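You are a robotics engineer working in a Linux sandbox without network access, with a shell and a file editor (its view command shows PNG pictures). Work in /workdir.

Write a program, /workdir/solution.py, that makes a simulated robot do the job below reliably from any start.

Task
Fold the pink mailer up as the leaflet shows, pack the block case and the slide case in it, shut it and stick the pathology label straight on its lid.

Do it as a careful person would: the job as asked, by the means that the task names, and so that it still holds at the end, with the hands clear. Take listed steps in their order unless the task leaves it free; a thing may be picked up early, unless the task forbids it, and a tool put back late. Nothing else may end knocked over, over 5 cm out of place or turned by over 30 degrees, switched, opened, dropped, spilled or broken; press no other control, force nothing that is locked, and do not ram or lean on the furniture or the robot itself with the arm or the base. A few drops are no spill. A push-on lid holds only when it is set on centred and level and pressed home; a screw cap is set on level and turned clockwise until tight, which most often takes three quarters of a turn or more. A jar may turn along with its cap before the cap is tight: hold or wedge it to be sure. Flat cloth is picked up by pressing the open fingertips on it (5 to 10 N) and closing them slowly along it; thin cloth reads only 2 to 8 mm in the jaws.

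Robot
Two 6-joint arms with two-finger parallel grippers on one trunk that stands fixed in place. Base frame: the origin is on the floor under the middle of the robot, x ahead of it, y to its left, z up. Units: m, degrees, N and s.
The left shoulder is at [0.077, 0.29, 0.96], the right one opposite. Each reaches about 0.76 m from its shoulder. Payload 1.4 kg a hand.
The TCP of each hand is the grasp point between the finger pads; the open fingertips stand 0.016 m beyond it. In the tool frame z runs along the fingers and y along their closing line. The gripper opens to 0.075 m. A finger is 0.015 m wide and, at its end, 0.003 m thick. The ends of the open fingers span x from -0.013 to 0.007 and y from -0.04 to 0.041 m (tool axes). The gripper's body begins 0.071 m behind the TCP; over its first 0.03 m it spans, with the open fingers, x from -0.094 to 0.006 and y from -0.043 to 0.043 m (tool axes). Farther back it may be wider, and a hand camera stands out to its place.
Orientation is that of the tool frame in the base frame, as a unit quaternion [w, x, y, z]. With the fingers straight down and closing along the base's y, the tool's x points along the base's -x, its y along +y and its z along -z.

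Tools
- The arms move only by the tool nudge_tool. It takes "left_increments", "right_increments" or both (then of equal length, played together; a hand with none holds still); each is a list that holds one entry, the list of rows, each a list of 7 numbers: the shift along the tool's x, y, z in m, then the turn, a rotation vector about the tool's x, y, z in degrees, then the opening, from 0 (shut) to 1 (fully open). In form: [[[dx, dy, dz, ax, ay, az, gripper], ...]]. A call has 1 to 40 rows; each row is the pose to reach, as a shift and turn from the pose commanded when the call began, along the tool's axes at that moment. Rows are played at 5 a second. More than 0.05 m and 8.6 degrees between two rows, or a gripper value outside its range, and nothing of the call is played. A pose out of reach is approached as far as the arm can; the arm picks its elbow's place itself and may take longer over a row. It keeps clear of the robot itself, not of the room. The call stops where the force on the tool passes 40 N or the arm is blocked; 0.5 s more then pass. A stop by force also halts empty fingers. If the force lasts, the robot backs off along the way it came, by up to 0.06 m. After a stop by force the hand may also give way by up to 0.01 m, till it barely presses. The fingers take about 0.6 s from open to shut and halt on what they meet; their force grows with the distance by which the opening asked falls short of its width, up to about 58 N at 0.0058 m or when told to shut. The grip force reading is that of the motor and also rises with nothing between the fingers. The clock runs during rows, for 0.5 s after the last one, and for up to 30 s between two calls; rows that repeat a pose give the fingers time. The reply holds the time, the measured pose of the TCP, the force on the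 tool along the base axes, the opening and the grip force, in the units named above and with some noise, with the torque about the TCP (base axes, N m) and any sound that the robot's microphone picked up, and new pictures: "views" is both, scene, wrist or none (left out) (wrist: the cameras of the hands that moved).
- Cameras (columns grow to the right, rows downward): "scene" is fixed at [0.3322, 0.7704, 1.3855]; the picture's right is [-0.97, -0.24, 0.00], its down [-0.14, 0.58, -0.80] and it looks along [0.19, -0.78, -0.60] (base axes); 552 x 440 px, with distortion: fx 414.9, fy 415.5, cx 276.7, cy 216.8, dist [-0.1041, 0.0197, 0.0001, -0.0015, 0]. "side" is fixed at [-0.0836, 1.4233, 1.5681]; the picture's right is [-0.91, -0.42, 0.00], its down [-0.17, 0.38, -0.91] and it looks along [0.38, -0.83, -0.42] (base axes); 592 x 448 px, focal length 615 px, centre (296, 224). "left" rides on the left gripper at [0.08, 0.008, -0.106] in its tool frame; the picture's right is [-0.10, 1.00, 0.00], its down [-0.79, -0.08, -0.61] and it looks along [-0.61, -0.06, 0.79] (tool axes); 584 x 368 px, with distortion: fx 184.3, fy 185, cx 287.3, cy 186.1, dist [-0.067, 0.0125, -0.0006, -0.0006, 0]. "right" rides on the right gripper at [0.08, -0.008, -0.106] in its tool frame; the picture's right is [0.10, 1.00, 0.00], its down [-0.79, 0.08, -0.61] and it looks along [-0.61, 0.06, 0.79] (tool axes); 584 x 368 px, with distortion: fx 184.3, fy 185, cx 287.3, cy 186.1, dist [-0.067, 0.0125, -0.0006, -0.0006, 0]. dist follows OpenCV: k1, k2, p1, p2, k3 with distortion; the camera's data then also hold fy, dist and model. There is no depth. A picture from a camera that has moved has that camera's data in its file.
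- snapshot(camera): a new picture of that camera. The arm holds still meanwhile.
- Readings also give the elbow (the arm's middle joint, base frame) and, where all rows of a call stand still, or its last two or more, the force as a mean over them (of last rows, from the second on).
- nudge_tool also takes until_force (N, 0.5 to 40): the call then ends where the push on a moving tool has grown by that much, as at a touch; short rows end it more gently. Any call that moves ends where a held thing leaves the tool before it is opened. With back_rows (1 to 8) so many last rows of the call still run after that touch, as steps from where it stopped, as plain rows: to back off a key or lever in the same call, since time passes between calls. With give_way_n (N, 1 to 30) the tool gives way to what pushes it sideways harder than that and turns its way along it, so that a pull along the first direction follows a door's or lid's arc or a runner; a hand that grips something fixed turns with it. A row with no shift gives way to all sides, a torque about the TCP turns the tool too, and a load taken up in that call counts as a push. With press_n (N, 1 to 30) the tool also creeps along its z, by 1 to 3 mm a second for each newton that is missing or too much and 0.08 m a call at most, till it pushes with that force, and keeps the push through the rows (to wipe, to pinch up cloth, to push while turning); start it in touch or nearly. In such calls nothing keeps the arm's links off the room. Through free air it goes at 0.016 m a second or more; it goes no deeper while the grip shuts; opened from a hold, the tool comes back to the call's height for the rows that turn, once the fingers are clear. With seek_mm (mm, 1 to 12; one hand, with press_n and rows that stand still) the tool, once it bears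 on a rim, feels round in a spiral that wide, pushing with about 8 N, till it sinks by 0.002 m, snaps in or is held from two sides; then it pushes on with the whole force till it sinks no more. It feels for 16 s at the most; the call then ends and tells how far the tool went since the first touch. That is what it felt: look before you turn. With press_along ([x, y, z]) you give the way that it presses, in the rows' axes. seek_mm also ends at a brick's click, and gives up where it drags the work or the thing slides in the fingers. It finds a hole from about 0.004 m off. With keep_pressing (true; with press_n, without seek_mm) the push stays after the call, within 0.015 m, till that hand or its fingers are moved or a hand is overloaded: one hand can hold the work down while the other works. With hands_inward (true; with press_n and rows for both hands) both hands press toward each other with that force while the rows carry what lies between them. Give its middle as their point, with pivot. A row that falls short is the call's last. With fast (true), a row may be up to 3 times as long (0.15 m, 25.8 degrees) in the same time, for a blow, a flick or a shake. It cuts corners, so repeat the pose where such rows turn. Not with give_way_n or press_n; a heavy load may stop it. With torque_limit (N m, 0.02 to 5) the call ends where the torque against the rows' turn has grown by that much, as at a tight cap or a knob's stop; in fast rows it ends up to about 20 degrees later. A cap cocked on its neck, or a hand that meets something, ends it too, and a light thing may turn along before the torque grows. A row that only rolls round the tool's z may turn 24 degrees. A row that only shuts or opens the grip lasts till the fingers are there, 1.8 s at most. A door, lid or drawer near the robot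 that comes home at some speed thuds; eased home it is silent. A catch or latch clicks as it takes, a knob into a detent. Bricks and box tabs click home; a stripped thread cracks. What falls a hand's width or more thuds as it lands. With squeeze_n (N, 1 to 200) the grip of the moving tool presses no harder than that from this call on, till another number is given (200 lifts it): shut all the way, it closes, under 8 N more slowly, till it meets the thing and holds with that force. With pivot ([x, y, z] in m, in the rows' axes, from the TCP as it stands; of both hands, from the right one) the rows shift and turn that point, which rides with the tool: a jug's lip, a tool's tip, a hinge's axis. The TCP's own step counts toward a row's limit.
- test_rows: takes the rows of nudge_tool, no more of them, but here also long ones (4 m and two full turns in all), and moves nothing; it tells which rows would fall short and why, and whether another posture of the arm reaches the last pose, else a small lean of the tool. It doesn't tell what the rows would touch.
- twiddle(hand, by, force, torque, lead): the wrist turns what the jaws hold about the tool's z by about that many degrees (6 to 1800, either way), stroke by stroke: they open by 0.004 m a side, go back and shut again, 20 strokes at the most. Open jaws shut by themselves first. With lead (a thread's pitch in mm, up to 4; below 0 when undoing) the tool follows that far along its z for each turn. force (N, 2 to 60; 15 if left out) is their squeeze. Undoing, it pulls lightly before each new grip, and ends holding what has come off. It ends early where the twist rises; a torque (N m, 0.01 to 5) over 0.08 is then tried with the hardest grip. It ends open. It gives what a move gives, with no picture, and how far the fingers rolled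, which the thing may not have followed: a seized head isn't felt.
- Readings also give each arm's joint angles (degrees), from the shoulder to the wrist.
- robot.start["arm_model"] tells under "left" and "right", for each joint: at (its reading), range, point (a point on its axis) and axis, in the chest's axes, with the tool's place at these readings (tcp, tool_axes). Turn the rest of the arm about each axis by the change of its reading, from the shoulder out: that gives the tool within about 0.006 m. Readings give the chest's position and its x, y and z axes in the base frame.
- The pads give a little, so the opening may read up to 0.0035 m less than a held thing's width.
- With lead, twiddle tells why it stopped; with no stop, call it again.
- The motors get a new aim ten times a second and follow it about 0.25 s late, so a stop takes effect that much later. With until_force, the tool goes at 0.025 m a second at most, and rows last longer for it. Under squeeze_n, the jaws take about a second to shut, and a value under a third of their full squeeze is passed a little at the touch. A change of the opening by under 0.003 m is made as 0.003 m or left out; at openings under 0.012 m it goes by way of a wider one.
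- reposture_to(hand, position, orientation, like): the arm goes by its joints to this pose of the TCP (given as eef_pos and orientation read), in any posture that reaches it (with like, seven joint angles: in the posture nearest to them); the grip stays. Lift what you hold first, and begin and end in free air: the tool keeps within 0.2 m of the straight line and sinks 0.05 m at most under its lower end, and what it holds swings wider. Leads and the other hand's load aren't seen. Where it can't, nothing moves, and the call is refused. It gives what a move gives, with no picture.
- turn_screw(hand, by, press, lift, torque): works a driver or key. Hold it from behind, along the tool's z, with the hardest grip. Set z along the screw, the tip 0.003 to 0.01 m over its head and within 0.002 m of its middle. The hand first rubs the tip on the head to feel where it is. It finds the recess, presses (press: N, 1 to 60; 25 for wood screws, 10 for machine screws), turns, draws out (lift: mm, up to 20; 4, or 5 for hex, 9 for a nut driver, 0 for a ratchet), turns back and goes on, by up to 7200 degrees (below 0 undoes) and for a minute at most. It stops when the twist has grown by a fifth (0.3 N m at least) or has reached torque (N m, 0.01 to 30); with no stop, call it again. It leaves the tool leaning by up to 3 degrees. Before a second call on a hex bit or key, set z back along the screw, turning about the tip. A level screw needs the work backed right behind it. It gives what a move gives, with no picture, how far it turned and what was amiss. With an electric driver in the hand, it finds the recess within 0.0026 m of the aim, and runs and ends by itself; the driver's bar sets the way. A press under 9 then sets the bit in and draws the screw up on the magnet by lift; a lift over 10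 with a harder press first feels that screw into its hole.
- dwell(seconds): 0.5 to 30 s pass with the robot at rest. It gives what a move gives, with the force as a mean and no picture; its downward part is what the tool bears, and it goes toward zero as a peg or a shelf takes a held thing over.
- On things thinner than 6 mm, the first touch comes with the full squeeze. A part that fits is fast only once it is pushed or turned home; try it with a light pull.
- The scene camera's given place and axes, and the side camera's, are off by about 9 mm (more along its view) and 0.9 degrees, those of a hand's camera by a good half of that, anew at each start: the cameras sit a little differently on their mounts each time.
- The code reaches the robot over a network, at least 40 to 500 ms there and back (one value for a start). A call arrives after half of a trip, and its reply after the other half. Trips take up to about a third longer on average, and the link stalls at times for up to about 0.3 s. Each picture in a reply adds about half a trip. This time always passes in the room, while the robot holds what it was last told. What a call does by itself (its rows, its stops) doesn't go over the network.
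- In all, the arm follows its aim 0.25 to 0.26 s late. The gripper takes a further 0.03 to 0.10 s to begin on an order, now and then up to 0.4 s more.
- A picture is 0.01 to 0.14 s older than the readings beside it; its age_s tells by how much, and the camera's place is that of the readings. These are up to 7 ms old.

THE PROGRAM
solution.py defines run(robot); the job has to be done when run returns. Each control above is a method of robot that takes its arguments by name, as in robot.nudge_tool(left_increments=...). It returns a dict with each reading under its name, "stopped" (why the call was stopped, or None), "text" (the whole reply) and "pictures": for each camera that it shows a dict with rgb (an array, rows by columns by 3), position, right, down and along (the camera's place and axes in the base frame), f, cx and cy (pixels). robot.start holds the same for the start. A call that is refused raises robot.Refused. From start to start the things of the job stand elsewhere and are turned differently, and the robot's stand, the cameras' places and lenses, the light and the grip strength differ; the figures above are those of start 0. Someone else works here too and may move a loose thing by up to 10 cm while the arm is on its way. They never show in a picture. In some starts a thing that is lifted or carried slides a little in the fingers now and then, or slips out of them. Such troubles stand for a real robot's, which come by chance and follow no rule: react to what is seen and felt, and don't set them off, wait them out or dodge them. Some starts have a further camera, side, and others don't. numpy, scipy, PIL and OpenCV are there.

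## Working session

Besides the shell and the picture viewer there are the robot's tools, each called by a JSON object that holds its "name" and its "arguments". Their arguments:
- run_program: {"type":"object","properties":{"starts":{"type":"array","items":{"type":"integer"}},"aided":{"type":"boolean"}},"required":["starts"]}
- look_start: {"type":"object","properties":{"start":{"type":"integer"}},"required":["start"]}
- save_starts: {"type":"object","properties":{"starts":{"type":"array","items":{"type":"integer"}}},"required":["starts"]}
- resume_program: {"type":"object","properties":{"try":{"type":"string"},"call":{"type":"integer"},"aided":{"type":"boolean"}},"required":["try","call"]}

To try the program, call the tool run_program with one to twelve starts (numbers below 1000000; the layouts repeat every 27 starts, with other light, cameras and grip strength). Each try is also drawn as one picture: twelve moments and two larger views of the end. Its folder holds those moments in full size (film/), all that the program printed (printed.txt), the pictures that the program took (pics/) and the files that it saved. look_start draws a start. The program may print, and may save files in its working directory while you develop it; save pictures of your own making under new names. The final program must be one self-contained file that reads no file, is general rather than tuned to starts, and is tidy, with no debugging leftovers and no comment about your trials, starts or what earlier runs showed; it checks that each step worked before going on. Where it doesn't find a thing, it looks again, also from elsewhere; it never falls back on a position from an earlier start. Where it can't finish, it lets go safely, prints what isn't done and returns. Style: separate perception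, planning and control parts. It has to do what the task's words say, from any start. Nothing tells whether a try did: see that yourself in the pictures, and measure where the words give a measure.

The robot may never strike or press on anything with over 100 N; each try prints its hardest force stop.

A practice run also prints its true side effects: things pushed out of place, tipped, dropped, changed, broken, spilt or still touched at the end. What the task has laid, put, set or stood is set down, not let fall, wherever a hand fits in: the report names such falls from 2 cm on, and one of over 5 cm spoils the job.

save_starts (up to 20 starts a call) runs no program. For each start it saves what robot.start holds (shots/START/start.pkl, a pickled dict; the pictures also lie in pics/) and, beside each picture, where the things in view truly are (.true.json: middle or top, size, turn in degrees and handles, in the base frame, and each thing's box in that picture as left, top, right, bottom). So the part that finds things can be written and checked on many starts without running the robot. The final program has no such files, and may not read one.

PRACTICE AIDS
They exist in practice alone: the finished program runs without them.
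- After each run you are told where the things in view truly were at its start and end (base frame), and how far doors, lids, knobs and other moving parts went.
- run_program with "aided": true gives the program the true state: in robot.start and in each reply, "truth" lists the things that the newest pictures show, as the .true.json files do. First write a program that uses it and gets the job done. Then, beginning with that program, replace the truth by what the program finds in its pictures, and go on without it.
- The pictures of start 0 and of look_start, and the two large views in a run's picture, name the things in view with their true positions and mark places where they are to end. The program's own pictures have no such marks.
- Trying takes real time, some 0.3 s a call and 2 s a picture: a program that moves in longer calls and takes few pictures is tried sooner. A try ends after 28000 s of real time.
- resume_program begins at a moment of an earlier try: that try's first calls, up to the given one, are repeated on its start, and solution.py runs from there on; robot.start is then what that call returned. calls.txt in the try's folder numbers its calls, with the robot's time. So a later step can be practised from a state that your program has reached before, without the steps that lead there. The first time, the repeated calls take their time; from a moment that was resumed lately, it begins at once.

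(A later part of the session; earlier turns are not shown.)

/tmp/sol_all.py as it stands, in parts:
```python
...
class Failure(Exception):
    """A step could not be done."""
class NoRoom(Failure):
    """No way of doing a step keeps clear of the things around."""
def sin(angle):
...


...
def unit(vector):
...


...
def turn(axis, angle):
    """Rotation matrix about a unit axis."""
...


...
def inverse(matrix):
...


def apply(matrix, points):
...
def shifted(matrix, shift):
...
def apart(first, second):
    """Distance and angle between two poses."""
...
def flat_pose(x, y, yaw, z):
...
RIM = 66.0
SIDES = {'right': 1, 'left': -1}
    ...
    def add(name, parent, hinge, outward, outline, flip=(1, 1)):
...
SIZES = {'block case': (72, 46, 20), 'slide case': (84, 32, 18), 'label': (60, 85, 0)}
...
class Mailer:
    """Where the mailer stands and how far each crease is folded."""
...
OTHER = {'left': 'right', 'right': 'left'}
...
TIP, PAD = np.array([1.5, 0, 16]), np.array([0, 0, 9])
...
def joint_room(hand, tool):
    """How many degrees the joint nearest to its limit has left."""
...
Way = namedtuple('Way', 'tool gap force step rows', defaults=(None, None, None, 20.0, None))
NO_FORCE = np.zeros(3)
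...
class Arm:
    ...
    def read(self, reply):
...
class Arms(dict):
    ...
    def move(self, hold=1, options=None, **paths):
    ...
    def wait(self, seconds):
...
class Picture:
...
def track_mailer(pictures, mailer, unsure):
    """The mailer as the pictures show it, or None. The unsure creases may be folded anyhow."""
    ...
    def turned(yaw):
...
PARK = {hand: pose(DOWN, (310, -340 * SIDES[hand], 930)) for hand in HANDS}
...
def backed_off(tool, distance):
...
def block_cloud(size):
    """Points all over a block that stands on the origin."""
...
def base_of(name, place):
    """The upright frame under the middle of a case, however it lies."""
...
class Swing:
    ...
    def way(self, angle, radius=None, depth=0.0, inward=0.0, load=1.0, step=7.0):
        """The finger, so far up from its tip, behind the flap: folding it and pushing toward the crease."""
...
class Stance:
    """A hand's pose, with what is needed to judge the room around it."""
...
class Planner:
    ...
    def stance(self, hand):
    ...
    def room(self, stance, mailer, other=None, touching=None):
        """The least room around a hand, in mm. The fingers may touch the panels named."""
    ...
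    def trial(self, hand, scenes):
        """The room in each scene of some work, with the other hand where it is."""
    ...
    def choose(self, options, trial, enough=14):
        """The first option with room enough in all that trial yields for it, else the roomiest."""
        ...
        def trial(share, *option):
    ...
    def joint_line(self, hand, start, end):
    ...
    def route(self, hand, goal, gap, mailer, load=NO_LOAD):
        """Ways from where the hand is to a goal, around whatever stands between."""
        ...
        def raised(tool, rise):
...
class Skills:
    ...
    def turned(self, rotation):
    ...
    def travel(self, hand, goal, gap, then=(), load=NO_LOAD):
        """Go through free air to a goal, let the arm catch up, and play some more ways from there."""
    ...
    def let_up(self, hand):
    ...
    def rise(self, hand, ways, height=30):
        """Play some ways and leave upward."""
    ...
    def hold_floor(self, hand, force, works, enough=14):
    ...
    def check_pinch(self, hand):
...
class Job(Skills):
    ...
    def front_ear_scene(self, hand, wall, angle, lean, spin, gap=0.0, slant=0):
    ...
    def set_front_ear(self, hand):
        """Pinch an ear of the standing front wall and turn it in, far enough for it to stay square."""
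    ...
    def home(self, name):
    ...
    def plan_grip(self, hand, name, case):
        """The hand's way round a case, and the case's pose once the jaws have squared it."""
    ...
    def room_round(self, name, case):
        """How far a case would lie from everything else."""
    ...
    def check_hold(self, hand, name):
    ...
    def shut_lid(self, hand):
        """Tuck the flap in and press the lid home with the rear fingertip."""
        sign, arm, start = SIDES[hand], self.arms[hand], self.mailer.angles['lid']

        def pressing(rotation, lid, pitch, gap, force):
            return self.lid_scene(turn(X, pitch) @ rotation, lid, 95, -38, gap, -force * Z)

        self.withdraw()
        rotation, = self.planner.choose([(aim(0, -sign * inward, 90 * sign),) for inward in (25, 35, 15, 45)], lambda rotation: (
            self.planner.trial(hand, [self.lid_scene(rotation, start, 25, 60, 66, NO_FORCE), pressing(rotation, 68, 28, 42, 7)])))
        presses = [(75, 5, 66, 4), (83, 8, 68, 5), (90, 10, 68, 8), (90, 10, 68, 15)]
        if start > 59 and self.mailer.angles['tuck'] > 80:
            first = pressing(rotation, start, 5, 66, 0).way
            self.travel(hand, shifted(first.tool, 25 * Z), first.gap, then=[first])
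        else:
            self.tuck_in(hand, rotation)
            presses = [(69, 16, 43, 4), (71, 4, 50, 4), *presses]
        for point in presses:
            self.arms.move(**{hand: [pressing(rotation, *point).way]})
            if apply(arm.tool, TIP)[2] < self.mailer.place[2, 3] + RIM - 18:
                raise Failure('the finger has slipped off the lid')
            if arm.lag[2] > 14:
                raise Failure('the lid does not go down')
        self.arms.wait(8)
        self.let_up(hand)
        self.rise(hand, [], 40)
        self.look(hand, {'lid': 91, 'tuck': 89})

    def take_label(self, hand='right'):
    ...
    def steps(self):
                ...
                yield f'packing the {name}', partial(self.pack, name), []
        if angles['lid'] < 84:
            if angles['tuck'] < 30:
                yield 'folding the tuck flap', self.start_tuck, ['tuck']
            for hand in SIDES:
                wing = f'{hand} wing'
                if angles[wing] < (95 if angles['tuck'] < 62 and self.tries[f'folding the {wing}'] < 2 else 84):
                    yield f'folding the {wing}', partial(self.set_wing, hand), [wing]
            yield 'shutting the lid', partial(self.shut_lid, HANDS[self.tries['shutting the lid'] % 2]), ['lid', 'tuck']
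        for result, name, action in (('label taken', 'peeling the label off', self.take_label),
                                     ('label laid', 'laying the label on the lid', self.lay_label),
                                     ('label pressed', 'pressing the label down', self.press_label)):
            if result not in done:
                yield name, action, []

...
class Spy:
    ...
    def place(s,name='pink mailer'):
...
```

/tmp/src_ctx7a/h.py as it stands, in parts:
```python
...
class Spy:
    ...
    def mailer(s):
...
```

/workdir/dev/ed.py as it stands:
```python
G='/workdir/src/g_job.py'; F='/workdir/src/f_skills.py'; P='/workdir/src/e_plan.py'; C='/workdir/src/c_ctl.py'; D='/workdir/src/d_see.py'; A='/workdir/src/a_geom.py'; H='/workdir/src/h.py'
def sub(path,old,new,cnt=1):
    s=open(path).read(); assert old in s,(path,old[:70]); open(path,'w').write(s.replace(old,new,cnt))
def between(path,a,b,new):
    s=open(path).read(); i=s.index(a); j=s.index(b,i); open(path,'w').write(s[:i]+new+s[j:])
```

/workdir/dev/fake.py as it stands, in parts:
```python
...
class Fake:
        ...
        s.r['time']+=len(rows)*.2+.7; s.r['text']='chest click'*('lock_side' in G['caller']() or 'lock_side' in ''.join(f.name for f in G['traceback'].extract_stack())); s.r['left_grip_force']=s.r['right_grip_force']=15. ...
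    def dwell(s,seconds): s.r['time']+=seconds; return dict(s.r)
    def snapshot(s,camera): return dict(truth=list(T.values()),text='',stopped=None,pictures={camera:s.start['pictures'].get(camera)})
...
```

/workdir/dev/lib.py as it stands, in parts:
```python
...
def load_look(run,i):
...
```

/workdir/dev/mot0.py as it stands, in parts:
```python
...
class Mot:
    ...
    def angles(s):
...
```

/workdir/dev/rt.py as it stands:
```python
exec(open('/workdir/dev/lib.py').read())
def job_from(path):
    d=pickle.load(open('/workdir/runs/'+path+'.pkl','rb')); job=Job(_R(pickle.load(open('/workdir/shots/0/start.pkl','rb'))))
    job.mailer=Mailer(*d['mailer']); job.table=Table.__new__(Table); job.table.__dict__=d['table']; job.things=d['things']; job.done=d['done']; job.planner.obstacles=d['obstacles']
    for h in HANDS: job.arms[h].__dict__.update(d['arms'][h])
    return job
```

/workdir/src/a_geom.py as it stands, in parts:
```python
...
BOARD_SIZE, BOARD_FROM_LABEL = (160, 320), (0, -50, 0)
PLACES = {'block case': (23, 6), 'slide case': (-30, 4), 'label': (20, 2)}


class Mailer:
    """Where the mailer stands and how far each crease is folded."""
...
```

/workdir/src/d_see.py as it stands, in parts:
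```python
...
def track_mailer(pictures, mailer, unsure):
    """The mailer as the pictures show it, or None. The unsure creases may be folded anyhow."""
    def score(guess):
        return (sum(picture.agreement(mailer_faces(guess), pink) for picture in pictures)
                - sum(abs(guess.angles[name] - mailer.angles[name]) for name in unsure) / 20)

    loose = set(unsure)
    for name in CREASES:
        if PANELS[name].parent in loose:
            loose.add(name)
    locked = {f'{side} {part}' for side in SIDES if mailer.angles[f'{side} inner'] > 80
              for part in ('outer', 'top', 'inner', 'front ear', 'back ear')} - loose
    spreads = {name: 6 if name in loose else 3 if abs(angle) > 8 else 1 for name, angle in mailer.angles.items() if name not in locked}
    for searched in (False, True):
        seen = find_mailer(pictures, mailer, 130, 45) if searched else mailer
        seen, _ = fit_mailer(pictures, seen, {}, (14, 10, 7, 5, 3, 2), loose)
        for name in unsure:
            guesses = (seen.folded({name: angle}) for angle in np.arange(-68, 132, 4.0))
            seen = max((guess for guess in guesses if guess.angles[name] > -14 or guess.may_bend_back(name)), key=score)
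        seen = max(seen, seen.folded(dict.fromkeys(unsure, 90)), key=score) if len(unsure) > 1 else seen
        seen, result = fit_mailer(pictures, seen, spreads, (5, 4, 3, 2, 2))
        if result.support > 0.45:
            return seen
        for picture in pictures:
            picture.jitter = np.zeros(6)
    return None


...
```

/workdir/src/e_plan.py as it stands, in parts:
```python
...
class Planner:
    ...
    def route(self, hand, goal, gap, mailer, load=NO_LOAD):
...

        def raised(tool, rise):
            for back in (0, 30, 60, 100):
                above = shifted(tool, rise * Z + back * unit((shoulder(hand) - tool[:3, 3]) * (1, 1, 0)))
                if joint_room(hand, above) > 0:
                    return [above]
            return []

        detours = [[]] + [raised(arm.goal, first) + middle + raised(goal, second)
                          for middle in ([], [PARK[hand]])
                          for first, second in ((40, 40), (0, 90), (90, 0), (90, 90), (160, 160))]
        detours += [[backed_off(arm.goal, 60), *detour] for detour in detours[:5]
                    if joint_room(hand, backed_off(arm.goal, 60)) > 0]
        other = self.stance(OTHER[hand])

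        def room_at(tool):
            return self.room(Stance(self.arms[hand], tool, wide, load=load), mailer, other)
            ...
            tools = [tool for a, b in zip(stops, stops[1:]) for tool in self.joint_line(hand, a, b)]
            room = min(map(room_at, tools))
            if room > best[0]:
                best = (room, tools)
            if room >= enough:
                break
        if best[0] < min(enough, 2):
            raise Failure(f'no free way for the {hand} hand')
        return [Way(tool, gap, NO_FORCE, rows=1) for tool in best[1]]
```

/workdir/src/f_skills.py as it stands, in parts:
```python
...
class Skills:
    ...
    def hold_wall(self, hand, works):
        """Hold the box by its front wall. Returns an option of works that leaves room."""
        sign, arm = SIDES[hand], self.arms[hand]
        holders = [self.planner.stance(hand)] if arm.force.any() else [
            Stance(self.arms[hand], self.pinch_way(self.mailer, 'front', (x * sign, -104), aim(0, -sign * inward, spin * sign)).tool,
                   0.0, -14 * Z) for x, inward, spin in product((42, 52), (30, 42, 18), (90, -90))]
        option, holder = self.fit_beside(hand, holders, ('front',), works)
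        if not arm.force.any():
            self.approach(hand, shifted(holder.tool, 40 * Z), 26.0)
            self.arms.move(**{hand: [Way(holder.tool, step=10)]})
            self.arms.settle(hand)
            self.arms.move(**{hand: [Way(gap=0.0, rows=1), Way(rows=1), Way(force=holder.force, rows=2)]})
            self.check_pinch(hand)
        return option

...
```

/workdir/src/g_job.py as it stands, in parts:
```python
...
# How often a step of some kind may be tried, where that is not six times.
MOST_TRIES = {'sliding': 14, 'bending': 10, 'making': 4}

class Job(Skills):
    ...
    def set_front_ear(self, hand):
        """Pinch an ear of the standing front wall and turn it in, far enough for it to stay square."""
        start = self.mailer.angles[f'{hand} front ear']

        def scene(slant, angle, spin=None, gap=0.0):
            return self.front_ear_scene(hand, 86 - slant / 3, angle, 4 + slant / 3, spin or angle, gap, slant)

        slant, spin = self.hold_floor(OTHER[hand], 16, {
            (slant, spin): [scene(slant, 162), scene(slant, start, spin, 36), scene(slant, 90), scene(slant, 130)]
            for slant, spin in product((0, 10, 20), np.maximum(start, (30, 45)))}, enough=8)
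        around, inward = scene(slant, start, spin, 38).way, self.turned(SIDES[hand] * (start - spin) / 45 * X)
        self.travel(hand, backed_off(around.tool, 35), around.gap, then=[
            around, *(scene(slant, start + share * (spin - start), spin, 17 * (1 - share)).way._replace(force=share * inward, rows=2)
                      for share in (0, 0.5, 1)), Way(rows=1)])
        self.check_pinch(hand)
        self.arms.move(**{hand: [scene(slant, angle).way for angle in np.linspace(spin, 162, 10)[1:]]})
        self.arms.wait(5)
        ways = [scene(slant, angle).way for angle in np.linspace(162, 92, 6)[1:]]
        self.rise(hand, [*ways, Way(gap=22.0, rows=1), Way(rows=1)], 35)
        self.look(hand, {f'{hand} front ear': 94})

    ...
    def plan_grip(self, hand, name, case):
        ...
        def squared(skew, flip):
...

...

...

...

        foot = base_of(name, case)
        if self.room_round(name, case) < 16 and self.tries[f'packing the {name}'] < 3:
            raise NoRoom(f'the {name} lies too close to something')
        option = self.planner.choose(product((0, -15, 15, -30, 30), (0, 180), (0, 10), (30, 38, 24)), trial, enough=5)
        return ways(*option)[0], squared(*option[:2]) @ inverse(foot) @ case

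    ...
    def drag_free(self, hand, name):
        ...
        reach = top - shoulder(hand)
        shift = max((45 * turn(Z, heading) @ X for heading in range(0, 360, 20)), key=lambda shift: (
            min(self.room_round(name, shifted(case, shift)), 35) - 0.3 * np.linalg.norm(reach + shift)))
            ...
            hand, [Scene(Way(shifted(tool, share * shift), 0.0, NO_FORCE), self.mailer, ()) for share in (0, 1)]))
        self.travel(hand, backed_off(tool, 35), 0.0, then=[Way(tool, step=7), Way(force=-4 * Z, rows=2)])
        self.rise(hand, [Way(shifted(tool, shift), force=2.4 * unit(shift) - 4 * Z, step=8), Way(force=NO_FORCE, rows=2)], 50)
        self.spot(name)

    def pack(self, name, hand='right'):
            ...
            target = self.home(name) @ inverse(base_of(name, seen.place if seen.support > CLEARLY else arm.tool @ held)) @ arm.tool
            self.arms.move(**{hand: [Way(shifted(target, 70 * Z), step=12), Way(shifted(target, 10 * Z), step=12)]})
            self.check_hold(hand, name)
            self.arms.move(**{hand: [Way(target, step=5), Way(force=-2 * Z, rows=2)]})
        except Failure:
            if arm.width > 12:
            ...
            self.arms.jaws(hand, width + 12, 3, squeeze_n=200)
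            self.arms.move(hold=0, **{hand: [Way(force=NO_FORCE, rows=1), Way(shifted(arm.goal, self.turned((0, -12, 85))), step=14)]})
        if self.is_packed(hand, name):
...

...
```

```bash
cd /workdir; cat > /tmp/e8.py <<'E'
exec(open('/workdir/dev/ed.py').read())
between(P,"        detours = [[]] + [raised(arm.goal, first)","        return [Way(tool, gap, NO_FORCE, rows=1) for tool in best[1]]",'''        def before(tool):
            front = shifted(tool, mailer.place[:3, :3] @ (0, -70, 30))
            return [front] if joint_room(hand, front) > 0 else []

        detours = [[]] + [raised(arm.goal, first) + middle + raised(goal, second)
                          for middle in ([], [PARK[hand]])
                          for first, second in ((40, 40), (0, 90), (90, 0), (90, 90), (160, 160))]
        detours += [[PARK[hand], *before(goal)], [*before(arm.goal), PARK[hand]], before(arm.goal) + before(goal)]
        detours += [[backed_off(arm.goal, 60), *detour] for detour in detours[:5]
                    if joint_room(hand, backed_off(arm.goal, 60)) > 0]
        other = self.stance(OTHER[hand])

        def room_at(tool):
            return self.room(Stance(self.arms[hand], tool, wide, load=load), mailer, other)

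        # A way may be as tight as its ends are, but only near them.
        ends = [(end, room_at(end) - 1) for end in (arm.goal, goal)]
        best = (-np.inf, None)
        for detour in detours:
            stops = [arm.goal, *detour, goal]
            tools = [tool for a, b in zip(stops, stops[1:]) for tool in self.joint_line(hand, a, b)]
            rooms = np.array([room_at(tool) for tool in tools])
            wanted = np.array([min(14, *(np.interp(apart(tool, end)[0], (50, 110), (room, max(room, 8))) for end, room in ends))
                               for tool in tools])
            if (rooms >= np.minimum(wanted, 2)).all() and min(rooms - wanted) > best[0]:
                best = (min(rooms - wanted), tools)
            if best[0] >= 0:
                break
        if best[1] is None:
            raise Failure(f'no free way for the {hand} hand')
''')
sub(A,"PLACES = {'block case': (23, 6), 'slide case': (-30, 4), 'label': (20, 2)}\n","PLACES = {'block case': (23, 6), 'slide case': (-30, 4), 'label': (20, 2)}\n# How far each case is shoved on toward the back wall, so that the tuck flap passes before it.\nSHOVES = {'block case': 7, 'slide case': 15}\n")
sub(G,"""            self.arms.move(**{hand: [Way(shifted(target, 70 * Z), step=12), Way(shifted(target, 10 * Z), step=12)]})
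            self.check_hold(hand, name)
            self.arms.move(**{hand: [Way(target, step=5), Way(force=-2 * Z, rows=2)]})
""","""            self.arms.move(**{hand: [Way(shifted(target, self.turned((0, 2, height))), step=12) for height in (70, 10)]})
            self.check_hold(hand, name)
            self.arms.move(**{hand: [*(Way(shifted(target, self.turned((0, SHOVES[name], height))), step=5) for height in (8, 0)),
                                     Way(force=-2 * Z, rows=2)]})
""")
sub(G,"self.turned((0, -12, 85))","self.turned((0, -12 - SHOVES[name], 85))")
between(G,"        start = self.mailer.angles[f'{hand} front ear']\n\n        def scene(slant","        self.check_pinch(hand)\n        self.arms.move(**{hand: [scene(slant, angle).way",'''        start, wall = self.mailer.angles[f'{hand} front ear'], np.clip(self.mailer.angles['front'], 78, 90)

        def scene(slant, angle, spin=None, gap=0.0):
            leaning = np.interp(gap, (0, 17), (86 - slant / 3, wall))
            return self.front_ear_scene(hand, leaning, angle, 4 + slant / 3, spin or angle, gap, slant)

        slant, spin = self.hold_floor(OTHER[hand], 16, {
            (slant, spin): [scene(slant, 162), scene(slant, start, spin, 36), scene(slant, 90), scene(slant, 130)]
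            for slant, spin in product((0, 10, 20), np.maximum(start, (30, 45)))}, enough=7 - self.planner.caution)
        inward = self.turned(SIDES[hand] * (start - spin) / 45 * X)
        around = Way(shifted(scene(slant, start, spin, 40).way.tool, self.turned(6 * sin(spin - start) * Y)), 40.0, step=8)
        self.travel(hand, backed_off(around.tool, 35), around.gap, then=[
            around, *(scene(slant, start + share * (spin - start), spin, 17 * (1 - share)).way._replace(force=share * inward, rows=2)
                      for share in (0, 0.5, 1)), Way(rows=1)])
''')
sub(G,"shift = max((45 * turn(Z, heading)","shift = max((50 * turn(Z, heading)")
sub(G,"Way(force=-4 * Z, rows=2)])\n        self.rise(hand, [Way(shifted(tool, shift), force=2.4 * unit(shift) - 4 * Z, step=8)","Way(force=-5 * Z, rows=2)])\n        self.rise(hand, [Way(shifted(tool, shift), force=3 * unit(shift) - 5 * Z, step=8)")
sub(G,"""        foot = base_of(name, case)
        if self.room_round(name, case) < 16 and self.tries[f'packing the {name}'] < 3:
            raise NoRoom(f'the {name} lies too close to something')
        option = self.planner.choose(product((0, -15, 15, -30, 30), (0, 180), (0, 10), (30, 38, 24)), trial, enough=5)
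""","""        foot, crowded = base_of(name, case), self.room_round(name, case) < 16
        option = self.planner.choose(product((0, -15, 15, -30, 30), (0, 180), (0, 10), (30, 38, 24)), trial, enough=5 - self.planner.caution)
        if (crowded or min(trial(*option)) < 3) and self.tries[f'packing the {name}'] < 4:
            raise NoRoom(f'the {name} lies too close to something')
""")
sub(G,"MOST_TRIES = {'sliding': 14, 'bending': 10, 'making': 4}","MOST_TRIES = {'sliding': 14, 'bending': 10, 'folding': 8, 'making': 4, 'packing': 9}")
sub(D,"np.arange(-68, 132, 4.0))","np.arange(-68, 96 if name == 'lid' else 132, 4.0))")
E
python3 /tmp/e8.py; cat > /tmp/t2.py <<'E'
exec(open('/workdir/dev/rt.py').read())
for ck,name,c in (('083_start80/ck_431','slide case',flat_pose(563.5,-171.6,-98.2,743.6)),('083_start59/ck_393','block case',flat_pose(570.2,-272.9,-92.2,744))):
    job=job_from(ck); job.arms['left'].goal=PARK['left']; job.tries['packing the '+name]=4
    around,case=job.plan_grip('right',name,c); arm=job.arms['right']; held=inverse(around.tool)@case
    arm.goal=shifted(around.tool,50*Z); arm.gap=0; arm.width=SIZES[name][1]
    target=job.home(name)@inverse(base_of(name,case))@case@inverse(held); goal=shifted(target,job.turned((0,-25,90))); load=apply(held,block_cloud(SIZES[name]))
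    P=job.planner; t0=time.time(); w=P.route('right',goal,0,job.mailer,load); print(len(w),time.time()-t0,[round(P.room(Stance(arm,x.tool,arm.width,load=load),job.mailer)) for x in w])
for ck in ('083_start61/ck_228','083_start57/ck_203','083_start61/ck_291'):
    job=job_from(ck)
    def ch(options,trial,enough):
        best={}
        for o,h in options:
            least=1e9
            for r in trial(o,h):
                least=min(least,r)
                if least<=best.get(o,-1e9): break
            else: best[o]=least
        print(ck,{(a,int(b)):round(v) for (a,b),v in best.items()}); raise SystemExit
    job.planner.choose=ch
    try: job.set_front_ear('right')
    except SystemExit: pass
for r,i in ((62,55),(55,56),(64,56),(60,65),(56,65)):
    d,p=load_look('083_start%d'%r,i); m=track_mailer(p,Mailer(d['place'],d['angles']),d['unsure']); print(r,m and {k:round(m.angles[k]) for k in ('lid','tuck','back')},d['true_angles']['lid'])
E
python3 /tmp/t2.py; for f in runs/08[013]_*/log.txt runs/077_*/log.txt; do grep -B1 "let_up<shut_lid" $f | head -1 | awk '{print $3,$4,$5,$11,$(NF-5),$(NF-4)}'; done | tr '\n' ';'
```

```text
26 1.3240110874176025 [20, 20, 20, 20, 20, 20, 20, 20, 20, 20, 20, 20, 20, 20, 20, 20, 20, 20, 20, 20, 20, 20, 20, 20, 20, 20]
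27 0.49274420738220215 [-14, 6, 10, 15, 20, 20, 20, 20, 20, 20, 20, 20, 20, 20, 20, 20, 20, 20, 20, 20, 20, 13, 16, 20, 20, 20, 20]
083_start61/ck_228 {(0, 30): -110, (0, 45): -110, (10, 30): -110, (10, 45): -110, (20, 30): -50, (20, 45): 14}
083_start57/ck_203 {(0, 30): -110, (0, 45): -110, (10, 30): 5, (10, 45): 5, (20, 30): 7, (20, 45): 14}
083_start61/ck_291 {(0, 30): -110, (0, 45): -110, (10, 30): -110, (10, 45): -110, (20, 30): 3, (20, 45): 18}
62 {'lid': 95, 'tuck': 78, 'back': 87} 82.9
55 {'lid': 93, 'tuck': 78, 'back': 88} 81.7
64 {'lid': 82, 'tuck': 96, 'back': 90} 83.0
60 {'lid': 92, 'tuck': 80, 'back': 89} 81.9
56 {'lid': 93, 'tuck': 102, 'back': 88} 91.5
stops so far: N 1, the;L[-6 -53 59] 15] a92 t88;L[5 -20 78] 17] a44 t99;stopped in row thing pose is;L[3 -11 80] 16] a44 t88;L[-8 -47 58] 21] a92 t88;L[-10 -52 58] 10] a92 t88;L[-8 -47 59] 6] a92 t88;L[-7 -49 58] 12] a92 t88;L[-8 -50 58] 21] a92 t88;L[-10 -50 58] 20] a92 t88;stops so far: N 1, the;L[-8 -49 59] 16] a92 t88;L[-3 -38 67] 15] a81 t97;L[-7 -48 58] 14] a92 t88;L[-7 -53 58] 20] a92 t88;L[-7 -46 59] 12] a92 t88;L[-4 -35 64] 17] a82 t97;L[-5 -42 67] 16] a83 t96;L[-6 -42 66] 20] a85 t94;L[-5 -51 57] 18] a92 t88;L[-7 -46 58] 14] a92 t88;L[-6 -50 59] 12] a92 t88;L[-9 -47 58] 17] a92 t88;L[-7 -49 58] 20] a92 t88;L[-8 -48 59] 15] a92 t88;R[7 -49 59] 21] a88 t20;L[-9 -48 57] 20] a92 t88;L[-7 -51 59] 17] a92 t88;L[-9 -48 58] 19] a92 t88;L[-7 -50 59] 21] a92 t88;
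```

```bash
cd /workdir; awk '/== bending the right back/{p=1} /== folding the right back/{p=0} p' runs/083_start58/log.txt | grep -E "==|catch|true|choose" | sed 's/RFE=[0-9?]* //; s/LFE=[0-9?]* //' | cut -c1-140 | sed -n 5,75p
```

```text
== bending the right back ear up | call 234 390s
   choose 20 fit_beside<hold_down<hold_floor 360 [] [138. 176.  20. 366.  73.  27.  55. 233. 229. 235. 221.]
   true M(418 89 2|-91 t0) F=80 LBE=99 | err [2.9 10.3 -3.9]-0.5  
   240 travel<catch R[118 82 9] e[0.3 -4.1 0.5] F[2 -3 6] w42.3 || M(418 89|-91 t0) F=80 RFE=94
   242 catch<start_ear R[106 80 10] e[-5.8 -6.6 0.9] F[6 0 4] w42.7 || 
   244 catch<start_ear R[105 81 13] e[-6.2 -5.4 -1.5] F[5 1 -1] w42.7 || 
   246 follow<catch R[105 81 16] e[-5.4 -5.6 -5.2] F[5 2 -1] w42.7 || RBE=5
   248 follow<catch R[104 81 21] e[-4.3 -5.6 -6.7] F[5 1 -1] w42.7 || RBE=12
   250 follow<catch R[73 69 38] e[-28.4 -17.7 -2.1] F[0 0 -1] w42.3 || RBE=0
   252 follow<catch R[72 67 45] e[-19.8 -19.4 -4.7] F[1 -4 -0] w42.3 || 
   true M(418 89 1|-91 t0) F=80 LBE=99 | err [1.0 10.6 -3.9]0.0  
== bending the right back ear up | call 255 417s
   choose 20 fit_beside<hold_down<hold_floor 73 [] [138. 177.  20. 368.  73.  27.  55. 236. 232. 238. 224.]
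   258 travel<catch R[117 75 8] e[1.7 -0.6 0.3] F[1 -1 5] w42.3 || 
   260 catch<start_ear R[105 73 9] e[-3.9 -3.4 0.8] F[7 -3 3] w42.7 || 
   262 catch<start_ear R[105 73 12] e[-4.1 -2.9 -1.1] F[4 3 -0] w43.0 || 
   264 follow<catch R[104 74 14] e[-3.4 -2.4 -5.5] F[6 2 0] w43.0 || RBE=5
   266 follow<catch R[104 74 20] e[-2.2 -2.5 -6.6] F[6 1 -1] w43.0 || RBE=12
   268 follow<catch R[70 60 36] e[-29.0 -16.1 -3.1] F[1 -3 -1] w42.3 || RBE=0
   270 follow<catch R[65 64 48] e[-23.5 -12.4 -1.1] F[1 -3 -0] w42.3 || 
   true M(418 89 1|-91 t0) F=80 LBE=99 | err [0.7 10.7 -3.9]0.1  
== bending the right back ear up | call 273 436s
   choose 20 fit_beside<hold_down<hold_floor 1 [] [139. 177.  20. 369.  73.  27.  55. 236. 232. 238. 224.]
   276 travel<catch R[121 85 10] e[3.1 -0.8 0.6] F[1 -0 6] w42.3 || 
   278 catch<start_ear R[109 81 10] e[-3.0 -4.7 0.6] F[6 0 4] w42.7 || 
   280 catch<start_ear R[108 83 12] e[-3.5 -3.4 -2.8] F[6 2 -2] w43.0 || 
   282 follow<catch R[108 83 16] e[-2.7 -3.6 -5.3] F[6 1 -2] w42.7 || RBE=6
   284 follow<catch R[107 83 22] e[-1.7 -3.4 -6.1] F[6 2 -2] w42.7 || RBE=12
   286 follow<catch R[74 69 38] e[-27.5 -17.3 -3.0] F[-0 -0 0] w42.3 || RBE=0
   288 follow<catch R[70 69 48] e[-21.6 -17.1 -2.7] F[2 -3 0] w42.3 || 
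   true M(418 89 1|-91 t0) F=80 LBE=99 | err [0.5 10.8 -3.9]0.1  
== bending the right back ear up | call 291 454s
   choose 20 fit_beside<hold_down<hold_floor 73 [] [139. 177.  20. 369.  73.  27.  55. 237. 232. 238. 224.]
   294 travel<catch R[118 75 8] e[2.7 -0.9 0.4] F[1 -0 6] w42.3 || 
   296 catch<start_ear R[105 73 9] e[-3.8 -3.2 0.9] F[7 -2 3] w42.7 || 
   298 catch<start_ear R[105 74 12] e[-3.5 -2.2 -1.3] F[6 1 -2] w43.0 || 
   300 follow<catch R[105 74 13] e[-2.8 -2.3 -6.5] F[5 1 -1] w43.0 || RBE=3
   302 follow<catch R[104 74 19] e[-1.6 -2.3 -7.4] F[6 0 -1] w43.0 || RBE=10
   304 follow<catch R[68 65 45] e[-31.4 -11.3 6.1] F[2 -3 -0] w42.3 || RBE=3
   306 follow<catch R[67 62 44] e[-21.5 -14.0 -4.5] F[1 -3 0] w42.3 || 
   true M(418 89 1|-91 t0) F=80 RBE=3 LBE=99 | err [0.5 10.2 -3.9]0.0  
== bending the right back ear up | call 309 474s
   choose 20 fit_beside<hold_down<hold_floor 1 [] [139. 176.  20. 369.  73.  27.  55. 237. 232. 238. 224.]
   312 travel<catch R[119 84 10] e[1.7 -1.9 0.7] F[1 -1 6] w42.3 || 
   314 catch<start_ear R[108 81 10] e[-3.6 -4.9 0.5] F[6 0 5] w42.7 || 
   316 catch<start_ear R[107 82 13] e[-4.1 -3.9 -1.9] F[5 0 -0] w42.7 || 
   318 follow<catch R[107 82 18] e[-3.8 -3.9 -3.6] F[4 1 -0] w42.7 || RBE=10
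   320 follow<catch R[106 82 23] e[-2.7 -4.2 -5.5] F[6 1 -1] w42.7 || RBE=18
   322 follow<catch R[88 75 33] e[-13.4 -11.7 -8.1] F[1 1 -2] w42.3 || RBE=49
   324 follow<catch R[79 73 42] e[-12.9 -13.8 -8.1] F[3 -2 -1] w42.3 || RBE=65
   true M(418 89 1|-91 t0) F=80 RBE=31 LBE=99 | err [0.0 10.9 -3.9]0.1  
```

```bash
cd /workdir; cat > /tmp/e9.py <<'E'
exec(open('/workdir/dev/ed.py').read())
sub(G,"""        self.arms.wait(8)
        self.let_up(hand)
""","""        self.arms.wait(8)
        if apply(arm.tool, TIP)[2] < self.mailer.place[2, 3] + RIM - 3.5:
            self.done.add('lid pressed')
        self.let_up(hand)
""")
sub(G,"""            yield 'shutting the lid', partial""","""        if angles['lid'] < 84 or 'lid pressed' not in done:
            yield 'shutting the lid', partial""")
E
python3 /tmp/e9.py; sed -i "s/s.r\['time'\]+=seconds; return dict(s.r)/s.r['time']+=seconds; 'shut_lid' in G['caller']() and G['JOB'].done.add('lid pressed'); return dict(s.r)/" dev/fake.py; ./mk dev/m0.py; time dev/all.sh 3 2 7 1 26 8
```

```text
3: slides 2 at [413.0 185.0 -90.0] then [410.0 55.0 -90.0] call 317 846s N   0!
2: slides 2 at [413.0 200.0 -90.0] then [410.0 70.0 -90.0] call 314 833s N   0!
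7: slides 2 at [413.0 165.0 -90.0] then [410.0 50.0 -90.0] call 317 833s N   0!
1: slides 2 at [433.0 45.0 -90.0] then [433.0 45.0 -90.0] call 319 844s N   0!
26: slides 4 at [443.0 60.0 -90.0] then [445.0 20.0 -90.0] call 329 864s N   0!
8: slides 3 at [413.0 155.0 -90.0] then [410.0 20.0 -90.0] call 320 856s N   0!
real	1m2.202s
user	1m58.767s
sys	0m1.063s
```

```bash
cd /workdir; mkdir -p bak/084 && cp src/*.py bak/084/
```

```text
(no output)
```

{"name": "run_program", "arguments": {"starts": [88,107,81,90,92,93,94,95,96,97,99,84], "aided": true}}

```text
start 88: the program ran to its end; ended at 1103 s after 492 calls; force stops 0; side effects: none; picture: runs/084_start88/film.png
truly, at the start (base frame, m): pink mailer middle [0.344, 0.199, 0.741], turned -131.0 degrees; block case middle [0.474, -0.135, 0.758], turned -91.0 degrees; pink mailer inside top [0.347, 0.196, 0.743], turned -131.0 degrees; slide case middle [0.402, -0.134, 0.757], turned -91.0 degrees; pathology label middle [0.574, -0.137, 0.823], turned -91.0 degrees; pink mailer right outer wall middle [0.268, 0.113, 0.741], turned to -0.0 degrees (shut 90.0, open 0.0); pink mailer right front ear middle [0.215, 0.176, 0.741], turned to -0.0 degrees (shut 90.0, open 0.0); pink mailer right wall top middle [0.245, 0.087, 0.741], turned to -0.0 degrees (shut 90.0, open 0.0); pink mailer right back ear middle [0.337, 0.068, 0.741], turned to 0.0 degrees (shut 90.0, open 0.0); pink mailer front wall middle [0.282, 0.254, 0.741], turned to 0.0 degrees (shut 90.0, open 0.0); pink mailer back wall middle [0.406, 0.144, 0.741], turned to -0.0 degrees (shut 90.0, open 0.0); pink mailer right inner wall middle [0.222, 0.061, 0.741], turned to -0.0 degrees (shut 90.0, open 0.0); pink mailer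 right lid wing middle [0.404, 0.019, 0.741], turned to 0.0 degrees (shut 90.0, open 0.0); pink mailer left outer wall middle [0.42, 0.285, 0.741], turned to -0.0 degrees (shut 90.0, open 0.0); pink mailer lid middle [0.467, 0.09, 0.741], turned to -0.0 degrees (shut 90.0, open 0.0); pink mailer left front ear middle [0.35, 0.33, 0.741], turned to -0.0 degrees (shut 90.0, open 0.0)
truly, at the end (base frame, m): pink mailer middle [0.44, 0.066, 0.741], turned -92.0 degrees; block case middle [0.447, 0.036, 0.753], turned -180.0 degrees; pink mailer inside top [0.444, 0.066, 0.743], turned -92.0 degrees; slide case middle [0.448, 0.093, 0.752], turned 179.0 degrees; pathology label middle [0.441, 0.05, 0.804], turned -92.0 degrees; pink mailer left wall top middle [0.443, 0.146, 0.805], turned to 82.4 degrees (shut 90.0, open 0.0); pink mailer left front ear middle [0.413, 0.147, 0.772], turned to 89.5 degrees (shut 90.0, open 0.0); pink mailer left outer wall middle [0.443, 0.15, 0.773], turned to 89.6 degrees (shut 90.0, open 0.0); pink mailer left inner wall middle [0.442, 0.143, 0.775], turned to 96.9 degrees (shut 90.0, open 0.0); pink mailer left lid wing middle [0.444, 0.134, 0.78], turned to 100.0 degrees (shut 90.0, open 0.0); pink mailer left back ear middle [0.471, 0.145, 0.771], turned to 89.5 degrees (shut 90.0, open 0.0); pink mailer front wall middle [0.388, 0.068, 0.773], turned to 89.2 degrees (shut 90.0, open 0.0); pink mailer tuck flap middle [0.391, 0.068, 0.772], turned to 88.1 degrees (shut 90.0, open 0.0); pink mailer lid middle [0.44, 0.066, 0.802], turned to 91.5 degrees (shut 90.0, open 0.0); pink mailer back wall middle [0.491, 0.064, 0.773], turned to 91.2 degrees (shut 90.0, open 0.0); dispatch board middle [0.524, -0.136, 0.744], turned -91.0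 degrees
truly, parts that move: pink mailer right outer wall turns from 90 (shut) to 0 (open) degrees: -0 at the start, -0 to 90.5 on the way, 89.6 at the end; pink mailer right front ear turns from 90 (shut) to 0 (open) degrees: -0 at the start, -27.8 to 157.4 on the way, 89.5 at the end; pink mailer right wall top turns from 90 (shut) to 0 (open) degrees: -0 at the start, -0 to 96.2 on the way, 81.1 at the end; pink mailer right back ear turns from 90 (shut) to 0 (open) degrees: 0 at the start, 0 to 169.5 on the way, 89.5 at the end; pink mailer front wall turns from 90 (shut) to 0 (open) degrees: 0 at the start, 0 to 146.5 on the way, 89.2 at the end; pink mailer back wall turns from 90 (shut) to 0 (open) degrees: -0 at the start, -0 to 91.2 on the way, 91.2 at the end; pink mailer right inner wall turns from 90 (shut) to 0 (open) degrees: -0 at the start, -0 to 99.8 on the way, 98.1 at the end; pink mailer right lid wing turns from 90 (shut) to 0 (open) degrees: 0 at the start, 0 to 172 on the way, 102 at the end

start 107: the program ran to its end; ended at 1539 s after 710 calls; force stops 0; side effects: none; picture: runs/084_start107/film.png
truly, at the start (base frame, m): pink mailer middle [0.478, 0.182, 0.741], turned -104.0 degrees; block case middle [0.624, -0.191, 0.758], turned -100.0 degrees; pink mailer inside top [0.482, 0.181, 0.743], turned -104.0 degrees; slide case middle [0.553, -0.179, 0.757], turned -100.0 degrees; pathology label middle [0.723, -0.209, 0.823], turned -100.0 degrees; pink mailer right front ear middle [0.374, 0.102, 0.741], turned to -0.0 degrees (shut 90.0, open 0.0); pink mailer front wall middle [0.398, 0.202, 0.741], turned to 0.0 degrees (shut 90.0, open 0.0); pink mailer right outer wall middle [0.45, 0.071,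 0.741], turned to -0.0 degrees (shut 90.0, open 0.0); pink mailer right wall top middle [0.442, 0.037, 0.741], turned to -0.0 degrees (shut 90.0, open 0.0); pink mailer right inner wall middle [0.434, 0.004, 0.741], turned to -0.0 degrees (shut 90.0, open 0.0); pink mailer left front ear middle [0.423, 0.301, 0.741], turned to -0.0 degrees (shut 90.0, open 0.0); pink mailer right back ear middle [0.533, 0.063, 0.741], turned to 0.0 degrees (shut 90.0, open 0.0); pink mailer back wall middle [0.559, 0.162, 0.741], turned to -0.0 degrees (shut 90.0, open 0.0); pink mailer left outer wall middle [0.506, 0.294, 0.741], turned to -0.0 degrees (shut 90.0, open 0.0); pink mailer left wall top middle [0.514, 0.328, 0.741], turned to -0.0 degrees (shut 90.0, open 0.0); pink mailer left back ear middle [0.582, 0.262, 0.741], turned to 0.0 degrees (shut 90.0, open 0.0)
truly, at the end (base frame, m): pink mailer middle [0.465, 0.032, 0.741], turned -91.0 degrees; block case middle [0.473, 0.006, 0.753], turned 180.0 degrees; pink mailer inside top [0.469, 0.032, 0.743], turned -91.0 degrees; slide case middle [0.471, 0.06, 0.752], turned -180.0 degrees; pathology label middle [0.466, 0.014, 0.804], turned -92.0 degrees; pink mailer left wall top middle [0.467, 0.113, 0.805], turned to 80.2 degrees (shut 90.0, open 0.0); pink mailer left front ear middle [0.438, 0.113, 0.772], turned to 89.5 degrees (shut 90.0, open 0.0); pink mailer left outer wall middle [0.467, 0.116, 0.773], turned to 89.6 degrees (shut 90.0, open 0.0); pink mailer left inner wall middle [0.467, 0.109, 0.775], turned to 99.1 degrees (shut 90.0, open 0.0); pink mailer left lid wing middle [0.468, 0.1, 0.78], turned to 100.2 degrees (shut 90.0, open 0.0); pink mailer left back ear middle [0.495, 0.112, 0.771],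 turned to 89.5 degrees (shut 90.0, open 0.0); pink mailer front wall middle [0.413, 0.034, 0.773], turned to 89.2 degrees (shut 90.0, open 0.0); pink mailer tuck flap middle [0.416, 0.034, 0.772], turned to 88.1 degrees (shut 90.0, open 0.0); pink mailer right wall top middle [0.463, -0.048, 0.805], turned to 85.0 degrees (shut 90.0, open 0.0); pink mailer right front ear middle [0.434, -0.047, 0.772], turned to 89.4 degrees (shut 90.0, open 0.0); pink mailer lid middle [0.465, 0.032, 0.802], turned to 91.5 degrees (shut 90.0, open 0.0)
truly, parts that move: pink mailer right front ear turns from 90 (shut) to 0 (open) degrees: -0 at the start, -26 to 161.5 on the way, 89.4 at the end; pink mailer front wall turns from 90 (shut) to 0 (open) degrees: 0 at the start, 0 to 145.8 on the way, 89.2 at the end; pink mailer right outer wall turns from 90 (shut) to 0 (open) degrees: -0 at the start, -0 to 90.5 on the way, 89.6 at the end; pink mailer right wall top turns from 90 (shut) to 0 (open) degrees: -0 at the start, -0.5 to 98 on the way, 85 at the end; pink mailer right inner wall turns from 90 (shut) to 0 (open) degrees: -0 at the start, -0.4 to 107.6 on the way, 94.3 at the end; pink mailer left front ear turns from 90 (shut) to 0 (open) degrees: -0 at the start, -26.6 to 157.7 on the way, 89.5 at the end; pink mailer right back ear turns from 90 (shut) to 0 (open) degrees: 0 at the start, 0 to 164.5 on the way, 89.5 at the end; pink mailer back wall turns from 90 (shut) to 0 (open) degrees: -0 at the start, -0 to 91.4 on the way, 91.2 at the end

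start 81: the program ran to its end; ended at 1133 s after 458 calls; force stops 1, the hardest at 40 N; side effects: none; picture: runs/084_start81/film.png
truly, at the start (base frame, m): pink mailer middle [0.431, 0.192, 0.741], turned -110.0 degrees; block case middle [0.547, -0.183, 0.758], turned -102.0 degrees; pink mailer inside top [0.434, 0.191, 0.743], turned -110.0 degrees; slide case middle [0.477, -0.168, 0.757], turned -102.0 degrees; pathology label middle [0.646, -0.204, 0.823], turned -102.0 degrees; pink mailer right front ear middle [0.318, 0.125, 0.741], turned to -0.0 degrees (shut 90.0, open 0.0); pink mailer right outer wall middle [0.39, 0.085, 0.741], turned to -0.0 degrees (shut 90.0, open 0.0); pink mailer right wall top middle [0.378, 0.052, 0.741], turned to -0.0 degrees (shut 90.0, open 0.0); pink mailer front wall middle [0.353, 0.221, 0.741], turned to 0.0 degrees (shut 90.0, open 0.0); pink mailer right inner wall middle [0.366, 0.02, 0.741], turned to -0.0 degrees (shut 90.0, open 0.0); pink mailer right back ear middle [0.471, 0.068, 0.741], turned to 0.0 degrees (shut 90.0, open 0.0); pink mailer back wall middle [0.509, 0.163, 0.741], turned to -0.0 degrees (shut 90.0, open 0.0); pink mailer left front ear middle [0.39, 0.317, 0.741], turned to -0.0 degrees (shut 90.0, open 0.0); pink mailer left outer wall middle [0.471, 0.3, 0.741], turned to -0.0 degrees (shut 90.0, open 0.0); pink mailer right lid wing middle [0.551, 0.046, 0.741], turned to 0.0 degrees (shut 90.0, open 0.0); pink mailer left back ear middle [0.543, 0.26, 0.741], turned to 0.0 degrees (shut 90.0, open 0.0)
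truly, at the end (base frame, m): pink mailer middle [0.426, 0.04, 0.741], turned -91.0 degrees; block case middle [0.433, 0.014, 0.753], turned -179.0 degrees; pink mailer inside top [0.43, 0.04, 0.743], turned -91.0 degrees; slide case middle [0.43, 0.068, 0.752], turned -178.0 degrees; pathology label middle [0.424, 0.018, 0.804], turned -92.0 degrees; pink mailer left wall top middle [0.427, 0.121, 0.805], turned to 82.9 degrees (shut 90.0, open 0.0); pink mailer left front ear middle [0.397, 0.121, 0.772], turned to 89.5 degrees (shut 90.0, open 0.0); pink mailer left outer wall middle [0.427, 0.124, 0.773], turned to 89.6 degrees (shut 90.0, open 0.0); pink mailer left inner wall middle [0.427, 0.117, 0.775], turned to 96.4 degrees (shut 90.0, open 0.0); pink mailer left lid wing middle [0.428, 0.108, 0.78], turned to 100.6 degrees (shut 90.0, open 0.0); pink mailer left back ear middle [0.455, 0.12, 0.771], turned to 89.5 degrees (shut 90.0, open 0.0); pink mailer right wall top middle [0.425, -0.04, 0.805], turned to 81.5 degrees (shut 90.0, open 0.0); pink mailer front wall middle [0.374, 0.041, 0.773], turned to 89.2 degrees (shut 90.0, open 0.0); pink mailer tuck flap middle [0.377, 0.041, 0.772], turned to 88.1 degrees (shut 90.0, open 0.0); pink mailer lid middle [0.426, 0.04, 0.802], turned to 91.5 degrees (shut 90.0, open 0.0); pink mailer right front ear middle [0.396, -0.039, 0.772], turned to 89.5 degrees (shut 90.0, open 0.0)
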